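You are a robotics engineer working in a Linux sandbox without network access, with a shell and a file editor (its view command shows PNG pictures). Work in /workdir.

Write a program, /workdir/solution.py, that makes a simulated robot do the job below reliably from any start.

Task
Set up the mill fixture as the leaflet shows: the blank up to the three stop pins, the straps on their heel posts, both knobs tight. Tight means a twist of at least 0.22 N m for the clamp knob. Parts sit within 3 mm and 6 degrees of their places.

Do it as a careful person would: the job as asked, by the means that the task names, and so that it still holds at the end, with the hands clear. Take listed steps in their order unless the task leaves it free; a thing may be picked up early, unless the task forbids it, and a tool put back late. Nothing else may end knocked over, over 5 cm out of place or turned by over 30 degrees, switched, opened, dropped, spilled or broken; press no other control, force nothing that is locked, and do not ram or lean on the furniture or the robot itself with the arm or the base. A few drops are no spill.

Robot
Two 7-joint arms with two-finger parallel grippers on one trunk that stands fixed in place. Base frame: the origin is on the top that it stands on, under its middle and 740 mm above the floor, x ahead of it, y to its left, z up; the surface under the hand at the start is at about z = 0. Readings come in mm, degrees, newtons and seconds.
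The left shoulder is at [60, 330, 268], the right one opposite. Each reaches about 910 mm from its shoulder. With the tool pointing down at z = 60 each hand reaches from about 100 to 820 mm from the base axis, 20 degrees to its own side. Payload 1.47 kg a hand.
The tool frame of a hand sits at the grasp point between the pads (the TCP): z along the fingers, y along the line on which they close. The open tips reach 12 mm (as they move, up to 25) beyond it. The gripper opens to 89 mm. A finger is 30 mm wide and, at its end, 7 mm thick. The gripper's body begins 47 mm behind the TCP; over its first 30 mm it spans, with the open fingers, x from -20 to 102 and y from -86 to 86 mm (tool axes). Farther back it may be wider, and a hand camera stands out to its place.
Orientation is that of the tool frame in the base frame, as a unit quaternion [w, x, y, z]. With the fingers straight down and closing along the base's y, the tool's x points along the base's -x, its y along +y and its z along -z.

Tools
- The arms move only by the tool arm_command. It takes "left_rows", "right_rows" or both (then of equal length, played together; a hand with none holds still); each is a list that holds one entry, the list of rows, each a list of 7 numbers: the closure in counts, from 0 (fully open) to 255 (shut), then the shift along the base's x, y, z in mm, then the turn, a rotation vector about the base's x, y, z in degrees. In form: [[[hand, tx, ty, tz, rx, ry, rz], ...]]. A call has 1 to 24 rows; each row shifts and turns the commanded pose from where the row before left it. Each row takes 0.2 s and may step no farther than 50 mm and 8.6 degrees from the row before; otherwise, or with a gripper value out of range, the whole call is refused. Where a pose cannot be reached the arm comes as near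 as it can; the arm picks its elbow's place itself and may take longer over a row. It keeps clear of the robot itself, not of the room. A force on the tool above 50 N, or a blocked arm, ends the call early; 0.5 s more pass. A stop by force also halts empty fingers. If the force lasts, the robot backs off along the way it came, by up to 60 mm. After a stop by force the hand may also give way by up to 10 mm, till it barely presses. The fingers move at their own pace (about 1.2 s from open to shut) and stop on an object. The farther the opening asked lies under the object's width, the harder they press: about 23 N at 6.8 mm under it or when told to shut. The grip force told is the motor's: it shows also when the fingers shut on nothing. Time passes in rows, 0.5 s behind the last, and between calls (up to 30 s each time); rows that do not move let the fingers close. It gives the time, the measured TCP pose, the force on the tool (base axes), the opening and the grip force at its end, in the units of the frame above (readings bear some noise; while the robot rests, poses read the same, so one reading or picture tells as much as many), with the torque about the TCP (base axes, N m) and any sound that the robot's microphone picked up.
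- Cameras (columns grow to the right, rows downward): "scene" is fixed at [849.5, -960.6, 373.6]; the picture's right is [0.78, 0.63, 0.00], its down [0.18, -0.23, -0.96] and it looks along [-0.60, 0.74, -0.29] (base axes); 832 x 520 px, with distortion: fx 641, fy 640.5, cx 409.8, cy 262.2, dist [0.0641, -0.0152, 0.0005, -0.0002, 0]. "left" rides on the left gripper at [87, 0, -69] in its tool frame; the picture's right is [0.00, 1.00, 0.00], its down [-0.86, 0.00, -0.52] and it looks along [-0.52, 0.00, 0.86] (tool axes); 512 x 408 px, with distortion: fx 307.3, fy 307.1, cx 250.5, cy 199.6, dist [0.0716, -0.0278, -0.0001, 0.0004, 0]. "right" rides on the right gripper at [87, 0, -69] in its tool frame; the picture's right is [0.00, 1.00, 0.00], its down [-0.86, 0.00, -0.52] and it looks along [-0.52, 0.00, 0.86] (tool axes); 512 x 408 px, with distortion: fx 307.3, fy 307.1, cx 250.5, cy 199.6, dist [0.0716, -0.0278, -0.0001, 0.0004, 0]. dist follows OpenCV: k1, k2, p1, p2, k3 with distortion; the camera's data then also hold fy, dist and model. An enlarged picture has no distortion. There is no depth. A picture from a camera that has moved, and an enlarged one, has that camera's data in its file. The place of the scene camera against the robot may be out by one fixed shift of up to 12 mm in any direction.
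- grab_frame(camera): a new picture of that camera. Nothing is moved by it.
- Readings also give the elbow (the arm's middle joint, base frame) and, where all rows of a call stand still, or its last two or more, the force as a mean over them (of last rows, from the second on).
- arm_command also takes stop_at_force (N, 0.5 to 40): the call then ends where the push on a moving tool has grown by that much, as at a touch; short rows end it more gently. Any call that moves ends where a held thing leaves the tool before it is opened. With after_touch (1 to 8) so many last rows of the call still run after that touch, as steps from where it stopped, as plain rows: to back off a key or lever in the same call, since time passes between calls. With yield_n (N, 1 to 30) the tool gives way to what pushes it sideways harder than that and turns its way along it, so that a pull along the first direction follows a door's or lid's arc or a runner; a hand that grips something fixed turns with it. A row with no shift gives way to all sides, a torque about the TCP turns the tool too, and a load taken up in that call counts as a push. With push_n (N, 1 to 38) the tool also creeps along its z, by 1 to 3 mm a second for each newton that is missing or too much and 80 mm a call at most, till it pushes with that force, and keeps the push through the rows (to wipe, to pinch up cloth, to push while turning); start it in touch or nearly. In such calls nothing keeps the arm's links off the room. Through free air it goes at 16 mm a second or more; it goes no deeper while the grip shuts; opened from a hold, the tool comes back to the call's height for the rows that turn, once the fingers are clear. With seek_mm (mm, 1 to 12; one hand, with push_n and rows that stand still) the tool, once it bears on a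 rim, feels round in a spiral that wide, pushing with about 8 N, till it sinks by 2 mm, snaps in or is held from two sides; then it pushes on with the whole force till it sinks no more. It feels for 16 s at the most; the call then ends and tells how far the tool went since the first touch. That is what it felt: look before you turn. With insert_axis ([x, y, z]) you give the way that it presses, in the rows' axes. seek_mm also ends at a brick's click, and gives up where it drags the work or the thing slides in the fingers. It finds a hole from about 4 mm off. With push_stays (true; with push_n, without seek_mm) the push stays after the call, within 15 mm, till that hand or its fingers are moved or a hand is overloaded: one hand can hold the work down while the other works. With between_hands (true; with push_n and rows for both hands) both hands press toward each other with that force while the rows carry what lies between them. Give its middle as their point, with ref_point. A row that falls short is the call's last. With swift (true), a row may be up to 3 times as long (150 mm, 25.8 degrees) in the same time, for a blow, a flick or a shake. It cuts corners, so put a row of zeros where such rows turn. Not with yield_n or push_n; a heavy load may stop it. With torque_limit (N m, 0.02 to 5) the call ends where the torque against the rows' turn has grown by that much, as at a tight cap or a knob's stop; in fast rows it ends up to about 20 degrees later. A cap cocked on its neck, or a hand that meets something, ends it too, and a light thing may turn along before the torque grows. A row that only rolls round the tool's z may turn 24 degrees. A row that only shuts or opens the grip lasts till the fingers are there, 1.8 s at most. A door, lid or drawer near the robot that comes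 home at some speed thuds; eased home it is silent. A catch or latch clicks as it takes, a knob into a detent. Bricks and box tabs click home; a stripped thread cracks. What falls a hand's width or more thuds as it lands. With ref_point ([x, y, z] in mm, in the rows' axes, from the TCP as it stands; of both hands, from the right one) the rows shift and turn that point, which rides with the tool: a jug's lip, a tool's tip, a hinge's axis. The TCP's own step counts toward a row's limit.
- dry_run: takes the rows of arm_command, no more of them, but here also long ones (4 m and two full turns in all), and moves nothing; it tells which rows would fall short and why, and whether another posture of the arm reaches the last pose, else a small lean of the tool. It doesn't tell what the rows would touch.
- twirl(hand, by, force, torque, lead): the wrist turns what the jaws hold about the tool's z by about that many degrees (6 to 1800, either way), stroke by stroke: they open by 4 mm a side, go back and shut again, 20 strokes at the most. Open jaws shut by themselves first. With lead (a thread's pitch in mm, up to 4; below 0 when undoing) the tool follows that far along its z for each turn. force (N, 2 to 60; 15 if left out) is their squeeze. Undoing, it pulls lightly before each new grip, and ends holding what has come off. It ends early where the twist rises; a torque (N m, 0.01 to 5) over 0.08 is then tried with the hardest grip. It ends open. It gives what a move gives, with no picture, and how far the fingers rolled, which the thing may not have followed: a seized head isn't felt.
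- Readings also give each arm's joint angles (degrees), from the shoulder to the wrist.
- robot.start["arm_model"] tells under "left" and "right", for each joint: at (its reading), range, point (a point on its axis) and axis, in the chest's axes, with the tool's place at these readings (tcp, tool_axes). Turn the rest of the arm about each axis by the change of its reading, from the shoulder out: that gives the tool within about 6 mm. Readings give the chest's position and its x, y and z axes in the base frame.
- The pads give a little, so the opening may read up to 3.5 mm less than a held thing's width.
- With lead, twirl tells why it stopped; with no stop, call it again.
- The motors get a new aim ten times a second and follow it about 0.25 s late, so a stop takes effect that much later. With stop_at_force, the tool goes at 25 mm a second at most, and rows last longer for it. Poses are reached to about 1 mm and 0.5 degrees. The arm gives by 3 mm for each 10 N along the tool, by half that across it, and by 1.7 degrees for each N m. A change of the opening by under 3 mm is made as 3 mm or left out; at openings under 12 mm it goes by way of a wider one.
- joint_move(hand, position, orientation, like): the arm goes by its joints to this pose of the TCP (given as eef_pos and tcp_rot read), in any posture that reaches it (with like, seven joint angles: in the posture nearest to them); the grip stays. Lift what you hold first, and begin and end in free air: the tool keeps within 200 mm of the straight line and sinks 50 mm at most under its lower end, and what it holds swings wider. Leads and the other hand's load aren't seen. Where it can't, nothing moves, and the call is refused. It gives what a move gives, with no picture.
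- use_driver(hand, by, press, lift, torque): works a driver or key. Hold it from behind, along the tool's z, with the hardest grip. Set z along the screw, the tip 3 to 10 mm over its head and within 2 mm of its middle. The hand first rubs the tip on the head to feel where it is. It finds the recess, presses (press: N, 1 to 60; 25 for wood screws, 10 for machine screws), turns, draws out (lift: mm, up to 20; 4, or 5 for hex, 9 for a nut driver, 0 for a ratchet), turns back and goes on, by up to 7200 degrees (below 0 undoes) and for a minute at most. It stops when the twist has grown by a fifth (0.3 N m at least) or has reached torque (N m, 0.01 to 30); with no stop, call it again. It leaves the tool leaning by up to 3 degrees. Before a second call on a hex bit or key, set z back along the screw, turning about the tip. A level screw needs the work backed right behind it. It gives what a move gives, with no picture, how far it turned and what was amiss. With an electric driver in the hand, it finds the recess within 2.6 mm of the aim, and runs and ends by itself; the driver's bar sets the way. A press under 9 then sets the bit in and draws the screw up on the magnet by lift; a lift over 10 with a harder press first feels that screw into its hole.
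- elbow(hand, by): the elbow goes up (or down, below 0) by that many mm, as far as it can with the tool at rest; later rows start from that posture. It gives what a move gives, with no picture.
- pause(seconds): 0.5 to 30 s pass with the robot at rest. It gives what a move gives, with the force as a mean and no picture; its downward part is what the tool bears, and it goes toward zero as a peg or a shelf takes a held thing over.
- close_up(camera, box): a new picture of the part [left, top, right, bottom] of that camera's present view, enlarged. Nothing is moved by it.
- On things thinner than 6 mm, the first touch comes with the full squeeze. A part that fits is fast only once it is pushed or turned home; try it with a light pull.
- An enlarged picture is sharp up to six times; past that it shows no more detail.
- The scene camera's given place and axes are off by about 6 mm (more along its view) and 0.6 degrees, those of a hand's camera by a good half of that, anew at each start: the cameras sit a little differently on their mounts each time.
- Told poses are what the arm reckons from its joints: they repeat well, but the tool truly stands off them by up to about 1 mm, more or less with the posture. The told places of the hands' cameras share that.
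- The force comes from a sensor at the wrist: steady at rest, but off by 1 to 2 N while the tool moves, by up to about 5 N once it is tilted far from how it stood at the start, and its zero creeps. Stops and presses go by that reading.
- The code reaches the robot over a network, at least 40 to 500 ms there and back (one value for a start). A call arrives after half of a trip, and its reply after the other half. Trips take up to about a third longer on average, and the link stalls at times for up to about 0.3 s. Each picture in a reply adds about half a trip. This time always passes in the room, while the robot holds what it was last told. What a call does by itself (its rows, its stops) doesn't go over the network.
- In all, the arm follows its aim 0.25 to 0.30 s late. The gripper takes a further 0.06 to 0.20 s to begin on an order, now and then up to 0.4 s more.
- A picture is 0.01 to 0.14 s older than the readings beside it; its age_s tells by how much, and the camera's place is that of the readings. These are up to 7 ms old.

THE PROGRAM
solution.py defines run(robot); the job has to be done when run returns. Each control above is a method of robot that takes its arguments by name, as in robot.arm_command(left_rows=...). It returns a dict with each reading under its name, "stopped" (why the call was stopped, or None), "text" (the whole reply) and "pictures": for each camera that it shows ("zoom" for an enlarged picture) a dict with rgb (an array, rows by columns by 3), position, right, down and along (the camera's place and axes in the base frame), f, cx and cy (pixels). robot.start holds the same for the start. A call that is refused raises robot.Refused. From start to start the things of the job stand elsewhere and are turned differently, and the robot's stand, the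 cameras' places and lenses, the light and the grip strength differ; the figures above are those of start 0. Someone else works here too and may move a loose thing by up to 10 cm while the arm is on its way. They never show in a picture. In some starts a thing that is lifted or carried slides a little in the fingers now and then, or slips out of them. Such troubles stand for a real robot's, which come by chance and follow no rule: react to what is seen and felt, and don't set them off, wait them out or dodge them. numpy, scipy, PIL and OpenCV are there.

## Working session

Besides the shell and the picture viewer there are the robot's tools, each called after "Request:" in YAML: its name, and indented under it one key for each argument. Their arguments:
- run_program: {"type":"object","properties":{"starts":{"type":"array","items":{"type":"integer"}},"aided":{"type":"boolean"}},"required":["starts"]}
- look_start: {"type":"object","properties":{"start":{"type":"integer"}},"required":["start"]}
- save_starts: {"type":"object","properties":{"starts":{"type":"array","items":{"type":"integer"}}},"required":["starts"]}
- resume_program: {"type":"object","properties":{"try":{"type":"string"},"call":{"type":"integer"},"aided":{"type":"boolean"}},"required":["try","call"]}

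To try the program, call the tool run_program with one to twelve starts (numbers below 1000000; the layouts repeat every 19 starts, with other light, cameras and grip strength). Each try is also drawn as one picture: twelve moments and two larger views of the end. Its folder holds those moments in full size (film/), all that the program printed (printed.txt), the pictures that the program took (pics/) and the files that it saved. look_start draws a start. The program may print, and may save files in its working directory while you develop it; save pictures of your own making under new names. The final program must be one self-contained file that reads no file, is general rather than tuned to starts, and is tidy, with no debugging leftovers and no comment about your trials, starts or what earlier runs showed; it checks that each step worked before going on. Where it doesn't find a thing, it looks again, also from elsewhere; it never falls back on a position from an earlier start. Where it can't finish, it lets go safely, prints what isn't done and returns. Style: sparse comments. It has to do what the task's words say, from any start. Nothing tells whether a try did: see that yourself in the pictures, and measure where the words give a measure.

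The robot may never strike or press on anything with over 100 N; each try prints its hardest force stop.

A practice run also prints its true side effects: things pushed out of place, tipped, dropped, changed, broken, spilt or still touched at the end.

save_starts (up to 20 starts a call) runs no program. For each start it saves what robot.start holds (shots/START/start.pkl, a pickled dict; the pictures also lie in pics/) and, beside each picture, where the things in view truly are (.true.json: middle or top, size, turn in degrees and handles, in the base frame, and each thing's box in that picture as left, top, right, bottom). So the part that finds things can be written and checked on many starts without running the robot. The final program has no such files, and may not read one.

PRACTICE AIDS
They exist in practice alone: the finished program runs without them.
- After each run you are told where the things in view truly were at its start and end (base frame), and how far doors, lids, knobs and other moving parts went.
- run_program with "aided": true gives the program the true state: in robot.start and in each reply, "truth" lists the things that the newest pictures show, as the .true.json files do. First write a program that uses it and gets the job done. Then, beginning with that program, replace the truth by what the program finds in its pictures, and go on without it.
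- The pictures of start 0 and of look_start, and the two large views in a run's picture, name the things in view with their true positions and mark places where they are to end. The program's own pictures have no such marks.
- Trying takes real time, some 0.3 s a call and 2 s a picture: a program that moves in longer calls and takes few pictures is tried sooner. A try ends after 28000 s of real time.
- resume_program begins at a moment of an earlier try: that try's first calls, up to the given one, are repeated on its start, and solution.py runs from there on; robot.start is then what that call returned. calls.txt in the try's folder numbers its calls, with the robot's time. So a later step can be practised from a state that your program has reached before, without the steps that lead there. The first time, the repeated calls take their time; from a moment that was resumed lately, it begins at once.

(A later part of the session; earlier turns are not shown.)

```bash
cd /workdir; cat src/10*.py src/20*.py src/25*.py
```

```text
"""Sets up the mill fixture: stop pins, blank, heel posts, straps, knobs, height puck."""
from collections import namedtuple
from copy import copy
from itertools import chain, product

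import cv2
import numpy as np
from scipy import ndimage
from scipy.spatial.transform import Rotation

X, Y, Z = np.eye(3)


class Trouble(Exception):
    """A step did not work out, and may be tried again."""


class Stuck(Exception):
    """The job cannot go on."""


# ---------------------------------------------------------------- geometry (mm, degrees, 4x4 poses)

def turn(axis, degrees):
    return Rotation.from_rotvec(np.multiply.outer(np.radians(degrees), axis)).as_matrix()


def pose(position=(0, 0, 0), frame=None):
    T = np.eye(4)
    T[:3, 3] = position
    if frame is not None:
        T[:3, :3] = frame
    return T


def spin(axis, degrees):
    return pose(frame=turn(axis, degrees))


def flat(x, y, yaw=0.0, z=0.0):
    return pose((x, y, z), turn(Z, yaw))


def raised(T, height):
    return pose((0, 0, height)) @ T


def inverse(T):
    return np.linalg.inv(T)


def apply(T, points):
    return np.asarray(points, float) @ T[:3, :3].T + T[:3, 3]


def heading(T):
    return np.degrees(np.arctan2(T[1, 0], T[0, 0]))


def rotvec(frame):
    return Rotation.from_matrix(frame).as_rotvec(degrees=True)


def twist(six):
    return pose(six[:3], Rotation.from_rotvec(six[3:6], degrees=True).as_matrix())


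def norm(v, **options):
    return np.linalg.norm(v, axis=-1, **options)


def apart(a, b):
    return norm(a[:2, 3] - b[:2, 3])


def lattice(*axes):
    return np.stack(np.meshgrid(*axes, indexing="ij"), -1).reshape(-1, len(axes)).astype(float)


def around(point, half):
    return point + lattice((-half, half), (-half, half), [0])


def disc(reach, step):
    """Level shifts of up to that reach."""
    line = np.arange(-(reach // step), reach // step + 1) * step
    shifts = lattice(line, line, [0])
    return shifts[norm(shifts) <= reach + step / 2]


class Solid:
    """A rectangle with round corners, drawn out along its z: a box or a cylinder."""

    def __init__(self, T, half, corner=0.0, berth=18.0):
        self.T, self.half, self.corner, self.berth = T, np.array(half, float), corner, berth

    def at(self, T):
        return type(self)(T @ self.T, self.half, self.corner, self.berth)

    def shunned(self, berth):
        """The same solid, for a passing arm to keep that far from."""
        return type(self)(self.T, self.half, self.corner, berth)

    def distance(self, points):
        d = np.abs((points - self.T[:3, 3]) @ self.T[:3, :3]) - self.half
        a, b, up = d[..., 0] + self.corner, d[..., 1] + self.corner, d[..., 2]
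        side = np.hypot(np.maximum(a, 0), np.maximum(b, 0)) + np.minimum(np.maximum(a, b), 0) - self.corner
        return np.hypot(np.maximum(side, 0), np.maximum(up, 0)) + np.minimum(np.maximum(side, up), 0)

    def hides(self, points, eye, grow=0.0):
        """Which of the points it hides from the eye."""
        start = (points - self.T[:3, 3]) @ self.T[:3, :3]
        way = (eye - points) @ self.T[:3, :3] + 1e-9
        half = np.copysign(self.half + grow, way)
        first, last = ((-half - start) / way).max(-1), ((half - start) / way).min(-1)
        radius = norm(self.half[:2] - self.corner) + self.corner + grow
        square = np.sum(way[..., :2] ** 2, -1)
        middle = -np.sum(start[..., :2] * way[..., :2], -1) / square
        chord = np.sqrt(np.maximum(middle ** 2 + (radius ** 2 - np.sum(start[..., :2] ** 2, -1)) / square, 0))
        return np.maximum(np.maximum(first, middle - chord), 0) < np.minimum(np.minimum(last, middle + chord), 1)


class Limb(Solid):
    """A cylinder with round ends."""

    def distance(self, points):
        local = np.abs((points - self.T[:3, 3]) @ self.T[:3, :3])
        return norm(np.maximum(local - self.half + self.corner, 0)) - self.corner


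def block(x0, x1, y0, y1, z0, z1):
    low, high = np.array([x0, y0, z0], float), np.array([x1, y1, z1], float)
    return Solid(pose((low + high) / 2), np.abs(high - low) / 2)


def rod(a, b, radius):
    a, b = np.array(a, float), np.array(b, float)
    frame = Rotation.align_vectors([b - a], [Z])[0].as_matrix()
    return Solid(pose((a + b) / 2, frame), (radius, radius, norm(b - a) / 2), radius)


def limb(a, b, radius):
    core = rod(a, b, radius)
    return Limb(core.T, core.half + radius * Z, radius)


def pillar(radius, z0, z1, x=0.0, y=0.0):
    return Solid(pose((x, y, (z0 + z1) / 2)), (radius, radius, (z1 - z0) / 2), radius)


def hidden(solids, points, eye, grow=0.0):
    covered = np.zeros(points.shape[:-1], bool)
    for solid in solids:
        covered |= solid.hides(points, eye, grow)
    return covered


def nearest(solids, points):
    gap = np.full(points.shape[:-1], 1e3)
    for solid in solids:
        gap = np.minimum(gap, solid.distance(points))
    return gap


# ---------------------------------------------------------------- the robot's body

OPEN = 88.8
TABLE = block(-2000, 2000, -2000, 2000, -500, 0)
TRUNK = [rod((0, 0, 0), (0, 0, 45), 44), rod((0, 0, 45), (0, 0, 80), 40), block(-98, 58, -32, 32, 68, 108),
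         rod((0, 0, 90), (-205, 0, 900), 22).shunned(55)]
LENS = pose((86.8, 0, -69.2), np.array([[0, 1, 0], [-0.8558, 0, -0.5173], [-0.5173, 0, 0.8558]]).T)


def tool_frame(yaw, tilt=0.0):
    """Fingers down; a positive tilt raises the camera's side."""
    return turn(Z, yaw) @ turn(Y, 180.0 + tilt)


def fingertip(width):
    """How far the tips reach beyond the TCP at this opening."""
    return np.sqrt(55.0 ** 2 - (width / 2 - 8.9) ** 2) - 30.0


def finger_solids(width):
    tip, w = fingertip(width), width / 2
    return [block(-15, 15, s * w, s * (w + thick), tip - far, tip - near) for s in (-1, 1)
            for thick, near, far in ((6.5, 0, 21), (12, 21, 42), (38, 42, 100))]


def hand_balls(width):
    """Rows of x, y, z and radius that cover the hand, in the tool's frame."""
    tip, w = fingertip(width), width / 2
    across = np.linspace(-15, 15, 5)
    groups = [(lattice(across, (-w - 7, -w, w, w + 7), (tip, tip - 9)), 0),
              (lattice((-11, 0, 11), (-w - 6, w + 6), (tip - 22, tip - 32)), 6.5),
              (lattice((-8, 8), (-w - 12, w + 12), (tip - 46,)), 12),
              (lattice((0,), (-w - 24, w + 24), (tip - 64,)), 23),
              (lattice((0,), (-26, 0, 26), (-76,)), 31),
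              (lattice((0,), (-14, 14), (-110, -145, -180, -210)), 45),
              (lattice((-46,), (0,), (-100, -120)), 26),
              (lattice((96,), (0,), (-84,)), 26), (lattice((62,), (0,), (-108,)), 18)]
    return np.vstack([np.c_[points, np.full(len(points), radius)] for points, radius in groups])


def hand_bottom(tool, width):
    balls = hand_balls(width)
    return (apply(tool, balls[:, :3])[:, 2] - balls[:, 3]).min()


def berths(solids):
    """How far a passing arm keeps from each of the solids, and last from itself."""
    return np.array([solid.berth for solid in solids] + [30.0])


class Chain:
    """Kinematics of one arm, for many postures at once."""

    def __init__(self, model, chest):
        self.at = np.array(model["at"], float)
        self.low, self.high = np.array(model["range"], float).T
        self.points = np.array(model["point"], float) + chest
        self.axes = np.array(model["axis"], float) / norm(model["axis"], keepdims=True)
        self.tcp = np.array(model["tcp"], float) + chest
        self.frame = Rotation.from_matrix(np.array(model["tool_axes"], float).T).as_matrix()
        self.shoulder = self.points[0]
        foot = self.shoulder[:2]
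        self.column = [pillar(74, 0, 170, *foot).shunned(30), pillar(54, 170, 315, *foot).shunned(45),
                       block(-95, 0, -25, 25, 0, 65).at(flat(*foot))]

    def forward(self, q):
        q = np.atleast_2d(q)
        T = np.tile(np.eye(4), (len(q), 1, 1))
        R, t = T[:, :3, :3].copy(), np.zeros((len(q), 3))
        points, axes = np.empty((2, len(q), 7, 3))
        for j in range(7):
            axes[:, j], points[:, j] = R @ self.axes[j], R @ self.points[j] + t
            R = R @ turn(self.axes[j], q[:, j] - self.at[j])
            t = points[:, j] - R @ self.points[j]
        T[:, :3, :3], T[:, :3, 3] = R @ self.frame, R @ self.tcp + t
        return T, points, axes

    def solve(self, goals, q, steps=25):
        """Joint angles near q for each goal, and which of them reach it well inside the joints' ranges."""
        q = np.array(q, float)
        weight = np.array([1, 1, 0.3, 1, 1, 1, 1])
        for _ in range(steps):
            T, points, axes = self.forward(q)
            miss = np.c_[(goals[:, :3, 3] - T[:, :3, 3]) / 300,
                         np.radians(rotvec(goals[:, :3, :3] @ T[:, :3, :3].transpose(0, 2, 1)))]
            Jt = np.concatenate([np.cross(axes, T[:, None, :3, 3] - points) / 300, axes], 2) * weight[:, None]
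            step = (Jt @ np.linalg.solve(Jt.transpose(0, 2, 1) @ Jt + 5e-4 * np.eye(6), miss[..., None]))[..., 0]
            q += np.degrees(step * weight * np.minimum(1, 0.5 / (np.abs(step).max(1, keepdims=True) + 1e-9)))
            q[:, 6] = (q[:, 6] + 180) % 360 - 180
            q[:, :6] = np.clip(q[:, :6], self.low[:6], self.high[:6])
        inside = ((q > self.low + 7) & (q < self.high - 7)).all(1) & (q[:, 3] > 38)
        return q, inside & (norm(miss) < 2e-3)

    def postures(self, goals):
        """All postures found for the goals: the goal's index and the joint angles."""
        wrist = goals[:, :3, 3] - 247 * goals[:, :3, 2] - self.shoulder
        bearing = np.degrees(np.arctan2(wrist[:, 1], wrist[:, 0])) * self.axes[0, 2]
        near = np.flatnonzero(norm(wrist[:, :2]) < 330)
        index = [np.flatnonzero(norm(wrist) < 730), near, near]
        seeds = [(0, 10, 0, 115, 0, 60, 0), (-25, -10, 0, 150, 120, -30, 0), (25, -10, 0, 150, -120, -30, 0)]
        q = np.vstack([np.add(seed, np.outer(bearing[i], np.eye(7)[0])) for seed, i in zip(seeds, index)])
        index = np.concatenate(index)
        if not len(index):
            return index, q
        q, reached = self.solve(goals[index], q)
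        return index[reached], q[reached]

    def bones(self, q):
        """The links as lines with a radius: three of the shoulder, three round the elbow, two of the wrist."""
        T, points, axes = self.forward(q)
        shoulder, elbow, wrist = points[:, 1], points[:, 3], points[:, 5]
        inward, at_elbow, at_wrist = (axes[:, j] * self.axes[0, 2] for j in (1, 3, 5))
        up, on = (axes[:, j] * np.sign(np.sum(axes[:, j] * way, 1, keepdims=True))
                  for j, way in ((2, elbow - shoulder), (4, wrist - elbow)))
        return T, [(shoulder, shoulder + 75 * inward, 50),
                   (shoulder + 75 * inward, shoulder + 75 * inward + 115 * up, 50),
                   (shoulder + 115 * up, shoulder + 285 * up, 53),
                   (elbow + 25 * at_elbow, elbow - 70 * at_elbow, 53),
                   (elbow - 70 * at_elbow, wrist - 275 * on - 70 * at_elbow, 50),
                   (wrist - 275 * on, wrist - 150 * on, 48),
                   (wrist - 130 * on - 50 * at_wrist, wrist - 50 * at_wrist, 36),
                   (wrist, T[:, :3, 3] - 247 * T[:, :3, 2], 48)]

    def solids(self, q):
        T, bones = self.bones(q)
        links = [limb(a[0], b[0], radius) for a, b, radius in bones] + [block(-62, 116, -88, 88, -220, 25).at(T[0])]
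        return [link.shunned(50) for link in links]

    def gaps(self, q, balls, solids):
        """Each posture's gap to each of the solids, and last to the arm itself."""
        T, bones = self.bones(q)
        hand = np.einsum("nij,kj->nki", T[:, :3, :3], balls[:, :3]) + T[:, None, :3, 3]
        points = np.hstack([np.linspace(a, b, 4, axis=1) for a, b, _ in bones] + [hand])
        radii = np.r_[np.repeat([radius for *_, radius in bones], 4), balls[:, 3]]
        own = (nearest(self.column, points[:, 24:]) - radii[24:]).min(1)
        far = np.r_[np.zeros(32, bool), balls[:, 2] > -130]
        for k, which in ((0, np.s_[24:]), (1, np.s_[24:]), (2, np.s_[28:]), (5, far), (6, far)):
            a, b, radius = bones[k]
            arms, line = points[:, which] - a[:, None], (b - a)[:, None]
            along = np.clip(np.sum(arms * line, 2, keepdims=True) / norm(line, keepdims=True) ** 2, 0, 1)
            own = np.minimum(own, (norm(arms - along * line) - radii[which]).min(1) - radius)
        return np.stack([(solid.distance(points) - radii).min(1) for solid in solids] + [own], 1)

    def clearance(self, q, balls, solids):
        return self.gaps(q, balls, solids).min(1)

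    def crowding(self, q, balls, solids):
        """How far each posture comes inside the berths of the solids."""
        return (berths(solids) - self.gaps(q, balls, solids)).max(1)

    def route(self, start, goal, balls, solids):
        """Postures to pass on the way to the goal, or None."""
        ends = self.gaps(np.array([start, goal]), balls, solids).min(0) - 1.5

        def free(a, b, count):
            gaps = self.gaps(np.linspace(a, b, count, axis=1).reshape(-1, 7), balls, solids)
            return (gaps > need).reshape(len(a), -1).all(1)

        random = np.random.default_rng(0)
        lift = np.array([0, -1, 0, -0.4, 0, 0.6, 0])
        for share, shares, spread in product((1, 0.5), ((0.5,), (0.1, 0.9)), (4, 12, 28)):
            need = np.minimum(share * berths(solids), ends)
            if free(start[None], goal[None], 50)[0]:
                return [goal]
            vias = start + np.multiply.outer(shares, goal - start) + lift * random.uniform(0, 2 * spread, (80, 1, 1))
            vias = np.clip(vias + random.normal(0, spread, vias.shape), self.low + 8, self.high - 8)
            vias[..., 3] = np.maximum(vias[..., 3], 45)
            paths = np.concatenate([np.tile(start, (80, 1, 1)), vias, np.tile(goal, (80, 1, 1))], 1)
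            paths = paths[np.argsort(norm(np.diff(paths, axis=1)[..., :6]).sum(1))]
            for leg in range(len(shares) + 1):
                paths = paths[free(paths[:, leg], paths[:, leg + 1], 10)] if len(paths) else paths
            for path in paths[:6]:
                if free(path[:-1], path[1:], 40).all():
                    return list(path[1:])
        return None


# ---------------------------------------------------------------- the things of the job

def circle(radius=0.0, x=0.0, y=0.0, lobes=0.0):
    """An outline: points and outward normals."""
    angles = np.arange(0, 360, 4.0)
    normals = turn(Z, angles) @ X
    points = normals * (radius + lobes * np.cos(np.radians(5 * angles)))[:, None] + (x, y, 0)
    if lobes:
        normals = np.cross(np.roll(points, -1, 0) - np.roll(points, 1, 0), Z)
    return points, normals / norm(normals, keepdims=True)


def oblong(length, width, corner):
    ends = np.array([(1, 1, 0), (-1, 1, 0), (-1, -1, 0), (1, -1, 0)]) * (length / 2 - corner, width / 2 - corner, 0)
    points, normals = [], []
    for k in range(4):
        side = np.linspace(ends[k], ends[(k + 1) % 4], 40)[1:-1]
        normals.append(turn(Z, 90 * k + np.r_[0:91:15, np.full(38, 90)]) @ X)
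        points.append(np.vstack([np.tile(ends[k], (7, 1)), side]) + corner * normals[-1])
    return np.vstack(points), np.vstack(normals)


class Shape:
    """Solids that fill a thing, and its skins: an outline each, with its growth and height at every edge."""

    def __init__(self, solids, skins):
        self.solids = solids
        self.skins = [(points + np.array(levels)[:, :1, None] * normals + np.array(levels)[:, 1:, None] * Z, normals)
                      for (points, normals), *levels in skins]
        self.points = np.vstack([rings.reshape(-1, 3) for rings, _ in self.skins])
        self.middle = self.points[:, 2].max() / 2 * Z
        self.radius = norm(self.points - self.middle).max()

    def at(self, T):
        return [solid.at(T) for solid in self.solids]

    def edges(self, T, view, count, screens=()):
        """About that many points on the edges that the view shows, in its own frame, and their normals there."""
        eye = apply(inverse(T), view.eye)
        pieces = []
        for rings, normals in self.skins:
            pieces += [(ring, (np.roll(ring, -1, 0) - np.roll(ring, 1, 0)) / 2) for ring in rings]
            for lower, upper in zip(rings, rings[1:]):
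                facing = np.sum(np.cross(np.cross(Z, normals), upper - lower) * (eye - lower), 1)
                for k in np.flatnonzero((facing > 0) != (np.roll(facing, 1) > 0)):
                    k -= abs(facing[k - 1]) < abs(facing[k])
                    if upper[k, 2] - lower[k, 2] > 2:
                        pieces.append((np.linspace(lower[k], upper[k], 30), np.tile((upper[k] - lower[k]) / 30, (30, 1))))
        points, steps = (np.vstack(column) for column in zip(*pieces))
        pixels = view.project(apply(T, points))
        along = view.project(apply(T, points + steps)) - pixels
        seen = view.holds(pixels) & ~hidden(self.solids, points, eye, -0.12)
        points, along = points[seen], along[seen]
        length = np.cumsum(norm(along))
        keep = np.unique(np.searchsorted(length, (np.arange(count) + 0.5) / count * length[-1])) if len(length) else []
        points, along = points[keep], along[keep]
        seen = ~hidden([*view.fingers, *screens], apply(T, points), view.eye, -0.3)
        return points[seen], (along / norm(along, keepdims=True))[seen, ::-1] * (1, -1)


DECK = 20.0
PIN_HOLES = [(-47.3, 0.0), (-22.0, 27.3), (22.0, 27.3)]
POST_HOLES = [(-91.0, 0.0), (91.0, 0.0)]
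STUDS = [(-64.0, 0.0), (64.0, 0.0)]
STUD_TOP = 66.0
POCKET = (36.0, -42.0)

PLATE = Shape([block(-120, 120, -60, 60, 0, DECK)] + [pillar(3.9, DECK, STUD_TOP, *at) for at in STUDS],
              [(oblong(240, 120, 3), (0, 0), (0, DECK))]
              + [(circle(r, *at), (0, DECK + 0.15)) for r, at in product((5.3, 8.15), PIN_HOLES)]
              + [(circle(r, *at), (0, DECK + 0.15)) for r, at in product((6.3, 10.1), POST_HOLES)]
              + [(circle(r, *POCKET), (0, DECK + 0.15)) for r in (13.45, 16)]
              + [(circle(6.9, *at), (0, DECK + 0.15)) for at in product((-106, 106), (-46, 46))]
              + [(circle(0, *at), (3.9, DECK + 2), (3.9, STUD_TOP - 1.2), (2.7, STUD_TOP)) for at in STUDS])
PIN = Shape([pillar(3.9, 0, 13), pillar(7, 13, 30), pillar(6, 30, 31)],
            [(circle(), (2.7, 0), (3.9, 1.2), (3.9, 13), (7, 13), (7, 30), (6, 31))])
POST = Shape([pillar(4.9, 0, 13), pillar(9, 13, 37.4), pillar(3.5, 37.4, 44.8), pillar(2.3, 44.8, 46)],
             [(circle(), (3.7, 0), (4.9, 1.2), (4.9, 13), (9, 13), (9, 37.4), (3.5, 38), (3.5, 44.8), (2.3, 46))])
BLANK = Shape([block(-40, 40, -20, 20, 0, 25)], [(oblong(80, 40, 0.6), (0, 0), (0, 25))])
STRAP = Shape([Solid(pose(5 * Z), (36, 12, 5), 3)],
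              [(oblong(72, 24, 3), (0, 0.3), (0, 10)), (circle(4.6, -2), (0, 10)), (circle(4.1, 25), (0, 10))])
KNOB = Shape([pillar(9, 0, 11), pillar(14, 11, 22)] + [pillar(5.5, 11, 22, *at) for at in circle(13.2)[0][::18, :2]],
             [(circle(), (9, 0.5), (9, 11)), (circle(16.4, lobes=2.33), (0, 11), (0, 22.1), (-1, 23)),
              (circle(4.35), (0, 23))])
PUCK = Shape([pillar(12, 0, 35), pillar(9, 35, 38)], [(circle(), (12, 1), (12, 35), (9, 38))])
RACK = Shape([block(-100, 100, -30, 30, 0, 22)], [(oblong(200, 60, 2), (0, 0), (0, 22))])
RACK_HOLES = [(x, 0.0) for x in range(-80, 81, 40)]
SHEET = Shape([block(-210, 210, -151, 151, -8, 0)], [(oblong(420, 302, 0.1), (0, 0))])
LEAN = pose(1.5 * Z) @ spin(X, 60) @ pose(151 * Y)
EASEL = block(-210, 210, 110, 195, 0, 170)


def rests(shape, *ways):
    """The poses that a shape lies in on a level top: each way is a frame and the step of its yaws."""
    poses = []
    for frame, yaws in ways:
        middle, lowest = frame @ shape.middle, 0.0 if frame is UP else (shape.points @ frame[2]).min()
        poses += [spin(Z, yaw) @ pose((-middle[0], -middle[1], -lowest), frame) for yaw in yaws]
    return poses


UP, OVER, LYING, ON_EDGE = np.eye(3), turn(X, 180), turn(Y, 90), turn(X, 90)
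ROUND = range(0, 360, 10)

# tint, spot: its colour against the wood's and the size of that patch; shank: how deep it stands in a hole;
# turns: the yaws that leave it alike; waist: the height that it is taken at;
# pinches: axis and width of each grip, and its place along the part
Kind = namedtuple("Kind", "name count shape tint spot shank rests turns waist pinches")
ANY = range(0, 360, 15)
KINDS = [
    Kind("rack", 1, RACK, (-0.25, -0.25), 22, 0, rests(RACK, (UP, range(0, 180, 3))), [0], 0, []),
    Kind("knob", 2, KNOB, (-0.67, -0.95), 10, 0,
         rests(KNOB, (UP, range(0, 72, 8)), (OVER, range(0, 72, 8)), (turn(Y, -90), ROUND)),
         range(0, 360, 72), 18, [(Y, 35.6, 0)]),
    Kind("strap", 2, STRAP, (1.0, -0.36), 12, 0, rests(STRAP, (UP, range(0, 360, 5)), (ON_EDGE, range(0, 360, 5))),
         [0], 5, [(Y, 24, 0), (Y, 24, 24), (Y, 24, -24), (Z, 10, 0), (X, 72, 0)]),
    Kind("puck", 1, PUCK, (0.33, 0.5), 8, 0, rests(PUCK, (UP, [0]), (LYING, ROUND)), ANY, 27, [(Y, 24, 0)]),
    Kind("blank", 1, BLANK, (0.3, -0.04), 15, 0, rests(BLANK, (UP, range(0, 180, 4)), (ON_EDGE, range(0, 180, 4))),
         [0, 180], 12.5, [(Y, 40, 0), (Y, 40, 22), (Y, 40, -22), (Z, 25, 0), (X, 80, 0)]),
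    Kind("post", 2, POST, (-0.43, 0.19), 6, 13, rests(POST, (UP, [0]), (LYING, ROUND)), ANY, 27, [(Y, 18, 0)]),
    Kind("pin", 3, PIN, (0.33, -0.05), 4.5, 13, rests(PIN, (UP, [0]), (OVER, [0]), (LYING, ROUND)), ANY, 24, [(Y, 14, 0)])]
KIND = {kind.name: kind for kind in KINDS}

# T: the part's pose on the plate; start: where it is let go, against that; entry: how far above there it may touch
Seat = namedtuple("Seat", "name kind T entry start", defaults=[pose()])
SEATS = [Seat(f"stop pin {n}", KIND["pin"], flat(*at, z=DECK - 13), 13) for n, at in enumerate(PIN_HOLES, 1)]
SEATS += [Seat("blank", KIND["blank"], flat(-0.3, 0.3, z=DECK), 0, flat(3, -13))]
SEATS += [Seat(f"heel post {n}", KIND["post"], flat(*at, z=DECK - 13), 13) for n, at in enumerate(POST_HOLES, 1)]
SEATS += [Seat(f"strap {n}", KIND["strap"], flat(u, 0, yaw, DECK + 25), 21) for n, u, yaw in ((1, -66, 180), (2, 66, 0))]
SEATS += [Seat(f"knob {n}", KIND["knob"], flat(*at, z=DECK + 35), 3, pose(8 * Z)) for n, at in enumerate(STUDS[::-1], 1)]
SEATS += [Seat("height puck", KIND["puck"], flat(*POCKET, z=DECK - 16), 16)]


class Part:
    def __init__(self, kind, T):
        self.kind, self.T, self.seat = kind, T, None

    @property
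    def middle(self):
        return apply(self.T, self.kind.shape.middle)

    @property
    def solids(self):
        return self.kind.shape.at(self.T)
```

```bash
cd /workdir; cat src/40*.py src/50*.py
```

```text
# ---------------------------------------------------------------- moving and looking

CLUTTER = 80.0
HOVER = CLUTTER + 24
PARK = np.array([0.0, -50, 0, 120, 0, 110, 0])


class Arm:
    """One arm with its gripper and camera. Poses are those that its camera reckons with."""

    def __init__(self, robot, side):
        self.robot, self.side = robot, side
        self.chain = Chain(robot.start["arm_model"][side], np.array(robot.start["chest position"], float))
        self.outward = np.sign(self.chain.shoulder[1] * self.chain.axes[0, 2])
        self.lens_error = np.zeros(6)
        self.offset = np.zeros(3)
        self.wood = np.zeros(2)
        self.opening, self.way = OPEN, Z
        self.read(robot.start)
        self.aim = self.told

    def read(self, reply):
        self.reply = reply
        value = {key[len(self.side) + 1:]: v for key, v in reply.items() if key.startswith(self.side + "_")}
        self.told = pose(value["eef_pos"], Rotation.from_quat(np.roll(value["tcp_rot"], -1)).as_matrix())
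        self.joints = np.array(value["joint angles"], float)
        self.width = value["gripper_width"]
        self.force = np.array(value.get("mean force", value["wrist_force"]), float)
        self.moment = np.array(value["moment"], float)

    @property
    def tool(self):
        return pose(self.offset) @ self.told

    @property
    def solids(self):
        return self.chain.column + self.chain.solids(self.joints)

    def effort(self, q):
        return np.abs(q - self.joints) @ (1, 1, 1, 1, 0.7, 0.7, 0.2)

    def rest(self, seconds=0.5):
        self.read(self.robot.pause(seconds=seconds))

    def travel(self, goal, solids, load=(), tries=3):
        """Goes by the joints round the solids; tells whether it got there."""
        if np.abs(goal - self.joints).max() < 1:
            return True
        path = self.chain.route(self.joints, goal, np.vstack([hand_balls(self.width), *load]), solids)
        if path is None:
            return False
        self.way = Z
        steps = [q for start, end in zip([self.joints] + path, path)
                 for q in np.linspace(start, end, int(np.abs(end - start)[:6].max() // 50) + 2)[1:]]
        for q in steps[:-1]:
            if not self.swing(q):
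                return False
            if np.abs(q - self.joints).max() > 20:
                return tries > 1 and self.travel(goal, solids, load, tries - 1)
        return self.swing(goal)

    def swing(self, q, splits=2):
        """One move by the joints; where that is refused, it goes by halves, and at last straight."""
        T = self.chain.forward(q)[0][0]
        try:
            self.read(self.robot.joint_move(
                hand=self.side, position=T[:3, 3].tolist(), like=q.tolist(),
                orientation=np.roll(Rotation.from_matrix(T[:3, :3]).as_quat(), 1).tolist()))
        except self.robot.Refused:
            if splits:
                return self.swing((self.joints + q) / 2, splits - 1) and self.swing(q, splits - 1)
            return self.can_move(T) and self.move(T)
        self.aim = self.told if self.reply["stopped"] else T
        return not self.reply["stopped"]

    def rows(self, goal, step=40.0, still=0):
        shift = goal[:3, 3] - self.offset - self.aim[:3, 3]
        swing = rotvec(goal[:3, :3] @ self.aim[:3, :3].T)
        count = int(max(np.ceil(norm(shift) / step), np.ceil(norm(swing) / 8.4), 1))
        closure = float(np.clip((OPEN - self.opening) / 0.3495, 0, 255))
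        return [[closure, *(shift / count).tolist(), *(swing / count).tolist()]] * count + [[closure] + [0.0] * 6] * still

    def can_move(self, goal):
        reply = self.robot.dry_run(**{self.side + "_rows": [self.rows(goal)[:24]]})
        return "fall short" not in reply["text"]

    def move(self, goal, step=40.0, still=0, **options):
        """Goes straight to the goal; tells whether nothing stopped it."""
        rows = self.rows(goal, step, still)
        self.aim = pose(-self.offset) @ goal
        for k in range(0, len(rows), 24):
            self.read(self.robot.arm_command(**{self.side + "_rows": [rows[k:k + 24]]}, **options))
            if self.reply["stopped"] or "out of reach" in self.reply["text"]:
                self.aim = self.told
                return False
        return True

    def shift(self, vector, **options):
        return self.move(pose(self.offset + vector) @ self.aim, **options)

    def withdraw(self, load_bottom=HOVER):
        """Lifts the hand back the way it came down, clear of all that may lie on the bench."""
        bottom = min(hand_bottom(self.tool, self.width), load_bottom)
        if bottom < HOVER - 10:
            self.shift((HOVER - bottom) * self.way, step=20)

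    def roll(self, degrees, centre, rise=0.0):
        """Turns the tool about the plumb line through a point, clockwise from above."""
        pieces = int(abs(degrees) // (168 if norm(centre[:2] - self.tool[:2, 3]) < 1 else 42)) + 1
        step = pose(centre + rise / pieces * Z) @ spin(Z, -degrees / pieces) @ pose(-centre)
        return all(self.move(step @ pose(self.offset) @ self.aim) for _ in range(pieces))

    def twirl(self, degrees, lead, torque):
        """Tells whether the twist rose to that torque."""
        self.read(self.robot.twirl(hand=self.side, by=degrees, lead=lead, torque=torque))
        self.aim, self.opening = self.told, self.width
        return "rose to the torque" in (self.reply["stopped"] or "")

    def hone(self, goal):
        """Goes straight to the goal and takes out what the motors leave over."""
        if not self.move(goal, still=2):
            return False
        for _ in range(3):
            miss, swing = goal[:3, 3] - self.tool[:3, 3], goal[:3, :3] @ self.told[:3, :3].T
            if norm(miss) > 0.2 or norm(rotvec(swing)) > 0.3:
                self.move(pose(self.aim[:3, 3] + self.offset + miss, swing @ self.aim[:3, :3]), still=2)
        return norm(goal[:3, 3] - self.tool[:3, 3]) < 1.5

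    def grip(self, opening):
        self.opening = float(np.clip(opening, 0, OPEN))
        self.shift(np.zeros(3))

    def look(self, points=None, box=(0, 0, 512, 408)):
        """An enlarged picture of the points, or of a box of the camera's view."""
        if points is not None:
            local = apply(inverse(self.tool @ LENS @ twist(self.lens_error)), points)
            ray = local[:, :2] / np.maximum(local[:, 2:], 20)
            pixels = 307.2 * ray * (1 + 0.06 * np.minimum(norm(ray, keepdims=True), 1) ** 2) + (250.5, 199.6)
            half = np.array([256, 204]) * np.clip((np.ptp(pixels, axis=0) / (512, 408)).max(), 1 / 6, 1)
            middle = np.clip((pixels.min(0) + pixels.max(0)) / 2, half, (512, 408) - half)
            box = np.r_[middle - half, middle + half]
        reply = self.robot.close_up(camera=self.side, box=[int(round(edge)) for edge in box])
        view = View(reply["pictures"]["zoom"], self.lens_error, self.width)
        self.offset = view.tool[:3, 3] - self.told[:3, 3]
        return view


# ---------------------------------------------------------------- the bench

class Bench:
    """What is known of the bench, and the ways to learn more."""

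    def __init__(self, robot):
        self.arms = [Arm(robot, side) for side in ("left", "right")]
        self.plate = self.leaflet = self.last_seen = None
        self.parts, self.tried = [], []

    def other(self, arm):
        return self.arms[arm is self.arms[0]]

    def furniture(self):
        """What stands fast, and the bounds round the plate that the arms keep within."""
        if self.leaflet is None:
            return TRUNK + [block(250, 2000, -2000, 2000, 0, 290)]
        back = max(440, apply(inverse(self.plate) @ self.leaflet, 195 * Y)[1])
        bounds = [block(-2000, 2000, back, 2000, 0, 2000), block(-2000, 2000, back - 260, 2000, 715, 2000),
                  block(-2000, -1020, -2000, 2000, 0, 2000), block(1020, 2000, -2000, 2000, 0, 2000)]
        return (TRUNK + SHEET.at(self.leaflet @ LEAN) + [EASEL.at(self.leaflet)]
                + [solid.at(self.plate) for solid in bounds] + PLATE.at(self.plate))

    def things(self, but=None):
        return [solid for part in self.parts if part is not but for solid in part.solids]

    def fixed(self, arm):
        return self.furniture() + self.other(arm).chain.column

    def lookouts(self, arm, goals, across=85):
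        """The goals that the arm takes its camera to with ease: their indices and its postures."""
        index, q = arm.chain.postures(np.asarray(goals))
        if not len(q):
            return index, q
        easy = arm.chain.crowding(q, hand_balls(OPEN), self.fixed(arm) + [TABLE]) < -8
        easy &= (-across < q[:, 0] * arm.outward) & (q[:, 0] * arm.outward < 120) & (np.abs(q[:, 4]) < 80)
        return index[easy], q[easy]

    def clutter(self):
        return self.furniture() + [TABLE.at(pose(CLUTTER * Z))]

    def make_way(self, arm, way):
        """Folds the arm away from the postures that the other one is to pass."""
        other, balls = self.other(arm), hand_balls(OPEN)

        def room(q):
            return other.chain.clearance(way, balls, arm.chain.solids(q)).min()

        if room(arm.joints) < 150:
            parks = PARK + np.outer(np.arange(-30, 121, 30), np.eye(7)[0]) * arm.outward
            parks = parks[arm.chain.crowding(parks, balls, self.clutter()[len(TRUNK):]) < 0]
            for park in sorted(parks, key=lambda q: arm.effort(q) / 10 - min(room(q), 250))[:3]:
                if room(park) < room(arm.joints) + 15 or arm.travel(park, self.clutter() + other.solids):
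                    break

    def travel(self, arm, goal, load=()):
        """Takes the arm to a posture, over all that may lie on the bench and round the other arm."""
        other = self.other(arm)
        for each in self.arms:
            each.withdraw()
        self.make_way(other, np.linspace(arm.joints, goal, 8)[2:])
        return arm.travel(goal, self.clutter() + other.solids, load)

    def approach(self, arm, stance, load=()):
        self.tried.append((arm, stance.tool))
        arrived = self.travel(arm, stance.posture, load)
        if arrived:
            arm.way = stance.way
        return arrived

    def watch(self, arm, posture):
        """Takes the camera to a lookout, with the fingers out of its way."""
        if arm.opening < 60:
            arm.withdraw()
            arm.grip(OPEN)
        arrived = self.travel(arm, posture)
        arm.rest()
        return arrived

    def circle(self, arm, point, count):
        """Takes the camera to lookouts on several sides of a point, and yields at each."""
        tilts, yaws = lattice((0, 28), range(0, 360, 20)).T
        index, q = self.lookouts(arm, [pose(point - frame @ apply(LENS, 290 * Z), frame)
                                       for frame in map(tool_frame, yaws, tilts)])
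        tilts, yaws = tilts[index], yaws[index]
        spread = 1e3 - np.array([arm.effort(goal) for goal in q]) - 5 * tilts
        while count and spread.max(initial=0) > 0:
            k = spread.argmax()
            spread = np.minimum(spread, np.hypot((yaws - yaws[k] + 180) % 360 - 180, 4 * (tilts - tilts[k])) - 25)
            if self.watch(arm, q[k]):
                count -= 1
                yield

    def get_bearings(self):
        for arm in self.arms:
            arm.shift(max(420 - arm.tool[2, 3], 0) * Z)
        for arm in self.arms + self.arms[:1]:
            arm.travel(PARK, self.furniture() + [TABLE] + self.other(arm).solids)
        views = []
        for x, y in ((290, 60), (290, -60), (340, 230), (340, -230), (440, 60), (150, 170), (150, -170)):
            arm = self.arms[y < 0]
            _, postures = self.lookouts(arm, [pose((x, y, 450), tool_frame(180, 31))])
            if any(self.watch(arm, posture) for posture in postures):
                views.append(arm.look())
                self.plate = find_plate(views[-1]) if self.plate is None else self.plate
            for view in views[::-1] if self.plate is not None else ():
                self.leaflet = find_leaflet(view, self.plate)
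                if self.leaflet is not None:
                    return
        raise Trouble("the fixture plate and its leaflet were not found")

    def calibrate(self, arm):
        """Finds how the camera sits on the hand, from pictures of the plate from several sides."""
        views = [arm.look(apply(self.plate, lattice((0, u), (-62, 62), [DECK])))
                 for _ in self.circle(arm, apply(self.plate, DECK * Z), 5) for u in (-122, 122)]

        def place(x, view):
            return view.T @ inverse(view.told @ twist(x[:6])) @ self.plate @ twist(x[6:])

        x, quality = align(views, PLATE, place, (4, 4, 4, 0.5, 0.5, 0.5, 5, 5, 0.1, 0, 0, 1), 6, self.things())
        if len(views) < 6 or quality < 0.6:
            raise Trouble(f"the {arm.side} camera could not be set by the plate")
        arm.lens_error, self.plate = x[:6], self.plate @ twist(x[6:])

    def screens(self, view, point, radius, but=None):
        """The solids that may hide something near the point."""
        sight = np.linspace(point, view.eye, 25)
        return [solid for solid in self.things(but) + self.furniture() if solid.distance(sight).min() < radius + 10]

    def tops(self, kind):
        """What a part may lie on: the solid, and the places of the holes that it may stand in."""
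        tops = [(PLATE.solids[0].at(self.plate), apply(self.plate, np.insert(PIN_HOLES + POST_HOLES, 2, DECK, 1)))]
        tops += [(part.solids[0], apply(part.T, np.insert(RACK_HOLES, 2, 22, 1)))
                 for part in self.parts if part.kind.shape is RACK]
        return [] if kind.shape is RACK else tops

    def credit(self, view, kind, T, quality, but=None):
        """A fit's quality, less where little of the part shows, and nil where no part can rest so."""
        shape, tops = kind.shape, self.tops(kind)
        middle, points = apply(T, shape.middle), apply(T, shape.points)
        under = max([holes[0, 2] for top, holes in tops if top.distance(middle * (1, 1, 0) + Z) < 0], default=0)
        sunk = kind.shank * any(norm(holes[:, :2] - middle[:2]).min() < 4 for _, holes in tops)
        depth = under - points[:, 2].min()
        solids = self.things(but) + self.fixed(self.arms[0]) + self.arms[0].chain.column
        if min(abs(depth), abs(depth - sunk)) > 4 or nearest(solids, middle) < 1:
            return 0.0
        shown = len(shape.edges(T, view, 100, self.screens(view, middle, shape.radius, but))[0]) / 100
        return quality * min(1, shown * view.holds(view.project(points)).mean() / 0.7)

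    def identify(self, view, kind, point, reach, but=None):
        """The pose of a part of that kind that the view shows within reach of the point, and how well it fits."""
        pixel, shape = view.project(point), kind.shape
        screens = self.screens(view, point, reach + shape.radius, but)
        levels = [(0.0, kind.rests)]
        for top, holes in self.tops(kind):
            level = holes[0, 2]
            if top.distance(view.ground(pixel, level + 10)[0] - 10 * Z) < reach:
                levels += [(level, kind.rests)] + [(level - kind.shank, kind.rests[:1])] * bool(kind.shank)
        poses = [pose((*view.ground(pixel, level + apply(rest, shape.middle)[2])[0, :2], level)) @ rest
                 for level, ways in levels for rest in ways]
        step = max(reach / 12, 1.0)
        fits = [settle([view], shape, T, freedom(kind, T), 1.5 * step, screens)
                for score, T in match(view, shape, poses, disc(reach, step), 0.6 * step, screens)[:8] if score > 0.1]
        return max([(T, self.credit(view, kind, T, quality, but)) for T, quality in fits],
                   key=lambda fit: fit[1], default=(None, 0.0))

    def refit(self, view, part, reach=9):
        """Takes a part's pose from a close view; tells whether it still lies within reach of where it was."""
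        kind, free = part.kind, freedom(part.kind, part.T)
        screens = self.screens(view, part.middle, reach + kind.shape.radius, part)
        poses = [pose(part.middle) @ spin(Z, yaw) @ pose(-part.middle) @ part.T for yaw in range(-2 * free[5], 2 * free[5] + 1, 2)]
        T, quality = locate(view, kind.shape, poses, disc(reach, 0.75), free, screens)
        log('   locate', quality)
        if quality > 0.45:
            part.T = T
        return quality > 0.45

    def refit_plate(self, view):
        T, quality = settle([view], PLATE, self.plate, (2, 2, 0.7, 0, 0, 0.7), 3, self.things())
        if quality < 0.5:
            raise Trouble("the plate is not where it was")
        for part in self.parts:
            if part.seat:
                part.T = T @ inverse(self.plate) @ part.T
        self.plate = T

    def forget(self, part):
        self.parts.remove(part)
        self.last_seen = part.middle

    def missing(self, kind):
        return kind.count - sum(part.kind is kind for part in self.parts)

    def inspect(self, arm, kind, point, reach):
        """Looks closely at a place for a part of that kind, and notes it if it is there."""
        view = arm.look(around(point, kind.shape.radius + reach))
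        T, quality = self.identify(view, kind, point, reach)
        if quality > 0.55 and coloured(view, kind, T, arm.wood):
            self.parts.append(Part(kind, T))

    def scan(self, arm, kinds, thorough):
        """Looks for the missing parts in all that the camera now sees; thoroughly, also on top of other things."""
        view = arm.look()
        T, quality = settle([view], SHEET, self.leaflet @ LEAN, (4, 4, 0, 0, 0, 1), 6)
        if quality > 0.85 and view.holds(view.project(apply(self.leaflet, lattice((-210, 210), [0], [0])))).all():
            self.leaflet = T @ inverse(LEAN)
        masked = [solid for each in self.arms for solid in each.solids[:-1]] + self.furniture()[:-len(PLATE.solids)]
        for kind in filter(self.missing, kinds):
            alike = [solid for part in self.parts for solid in part.solids
                     if not thorough or likeness(np.array(part.kind.tint), kind.tint) > 0.5]
            colours, arm.wood = tints(view, masked + alike + PLATE.at(self.plate)[thorough:], PLATE.solids[0].at(self.plate))
            points = spots(view, kind, colours)
            for top, holes in self.tops(kind)[1:] if kind.shank else ():
                light = sample(view.rgb.max(2), view.project(holes))
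                points[1:1] = list(holes[light > 1.5 * light.min()] + 5 * Z)
            points = [point for point in points if norm(point - view.eye) < 1.45 * view.eye[2]
                      and view.holds(view.project(point), 8) and nearest(alike, point) > 1]
            for point in points[:kind.count + 3 + 3 * thorough]:
                if self.missing(kind) and nearest([s for p in self.parts if p.kind is kind for s in p.solids], point) > 1:
                    self.inspect(arm, kind, point, 8 + 0.6 * kind.shape.radius)

    def survey(self, kinds, cells, height, thorough):
        """Looks over the cells, from as many places as it takes to find the parts."""
        corners = cells[:, None] + np.array([(20, 20, 0), (-20, -20, 0), (20, -20, 30), (-20, 20, 30)])
        screens = self.furniture() + [solid for arm in self.arms for solid in arm.chain.column]
        eyes = np.unique((cells[:, :2] / 130).round(), axis=0) * 130
        frames = [tool_frame(yaw, 28) for yaw in range(0, 360, 90)]
        goals = np.array([pose(np.r_[eye, height] - frame @ LENS[:3, 3], frame) for eye in eyes for frame in frames])
        fingers = finger_solids(OPEN)
        lookouts = []
        for arm in self.arms:
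            for k, q in zip(*self.lookouts(arm, goals, 60)):
                eye = apply(goals[k], LENS[:3, 3])
                local = apply(inverse(goals[k] @ LENS), corners)
                seen = (np.abs(local[..., :2]) < local[..., 2:] * (0.72, 0.57)).all((1, 2))
                seen &= norm(cells - eye) < 1.3 * height
                seen[seen] = ~(hidden(screens, corners[seen], eye).any(1) | hidden(
                    fingers, apply(inverse(goals[k]), corners[seen]), LENS[:3, 3], 2).any(1))
                lookouts.append((arm, q, seen))
        worth = np.exp(-norm(cells - np.median(cells, 0)) / 300)
        while lookouts and any(self.missing(kind) for kind in kinds):
            gains = [worth[seen].sum() / (1 + arm.effort(q) / 400) for arm, q, seen in lookouts]
            arm, q, seen = lookouts.pop(np.argmax(gains))
            if max(gains) < 0.05:
                break
            if self.watch(arm, q):
                self.scan(arm, kinds, thorough)
                worth[seen] *= 0.002

    def search(self, kinds, near=None):
        """Finds the missing parts: first near a place, then all over the bench, at last from lower down."""
        cells = apply(self.plate, lattice(np.arange(-700, 701, 40), np.arange(-420, 301, 40), [0]))
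        cells = cells[np.min([norm(cells - arm.chain.shoulder) for arm in self.arms], 0) < 900]
        rounds = [(cells, 430, False), (cells, 330, True)]
        if near is not None:
            rounds.insert(0, (cells[norm(cells[:, :2] - near[:2]) < 220], 330, True))
        for where, height, thorough in rounds:
            if len(where) and any(self.missing(kind) for kind in kinds):
                self.survey(kinds, where, height, thorough)
```

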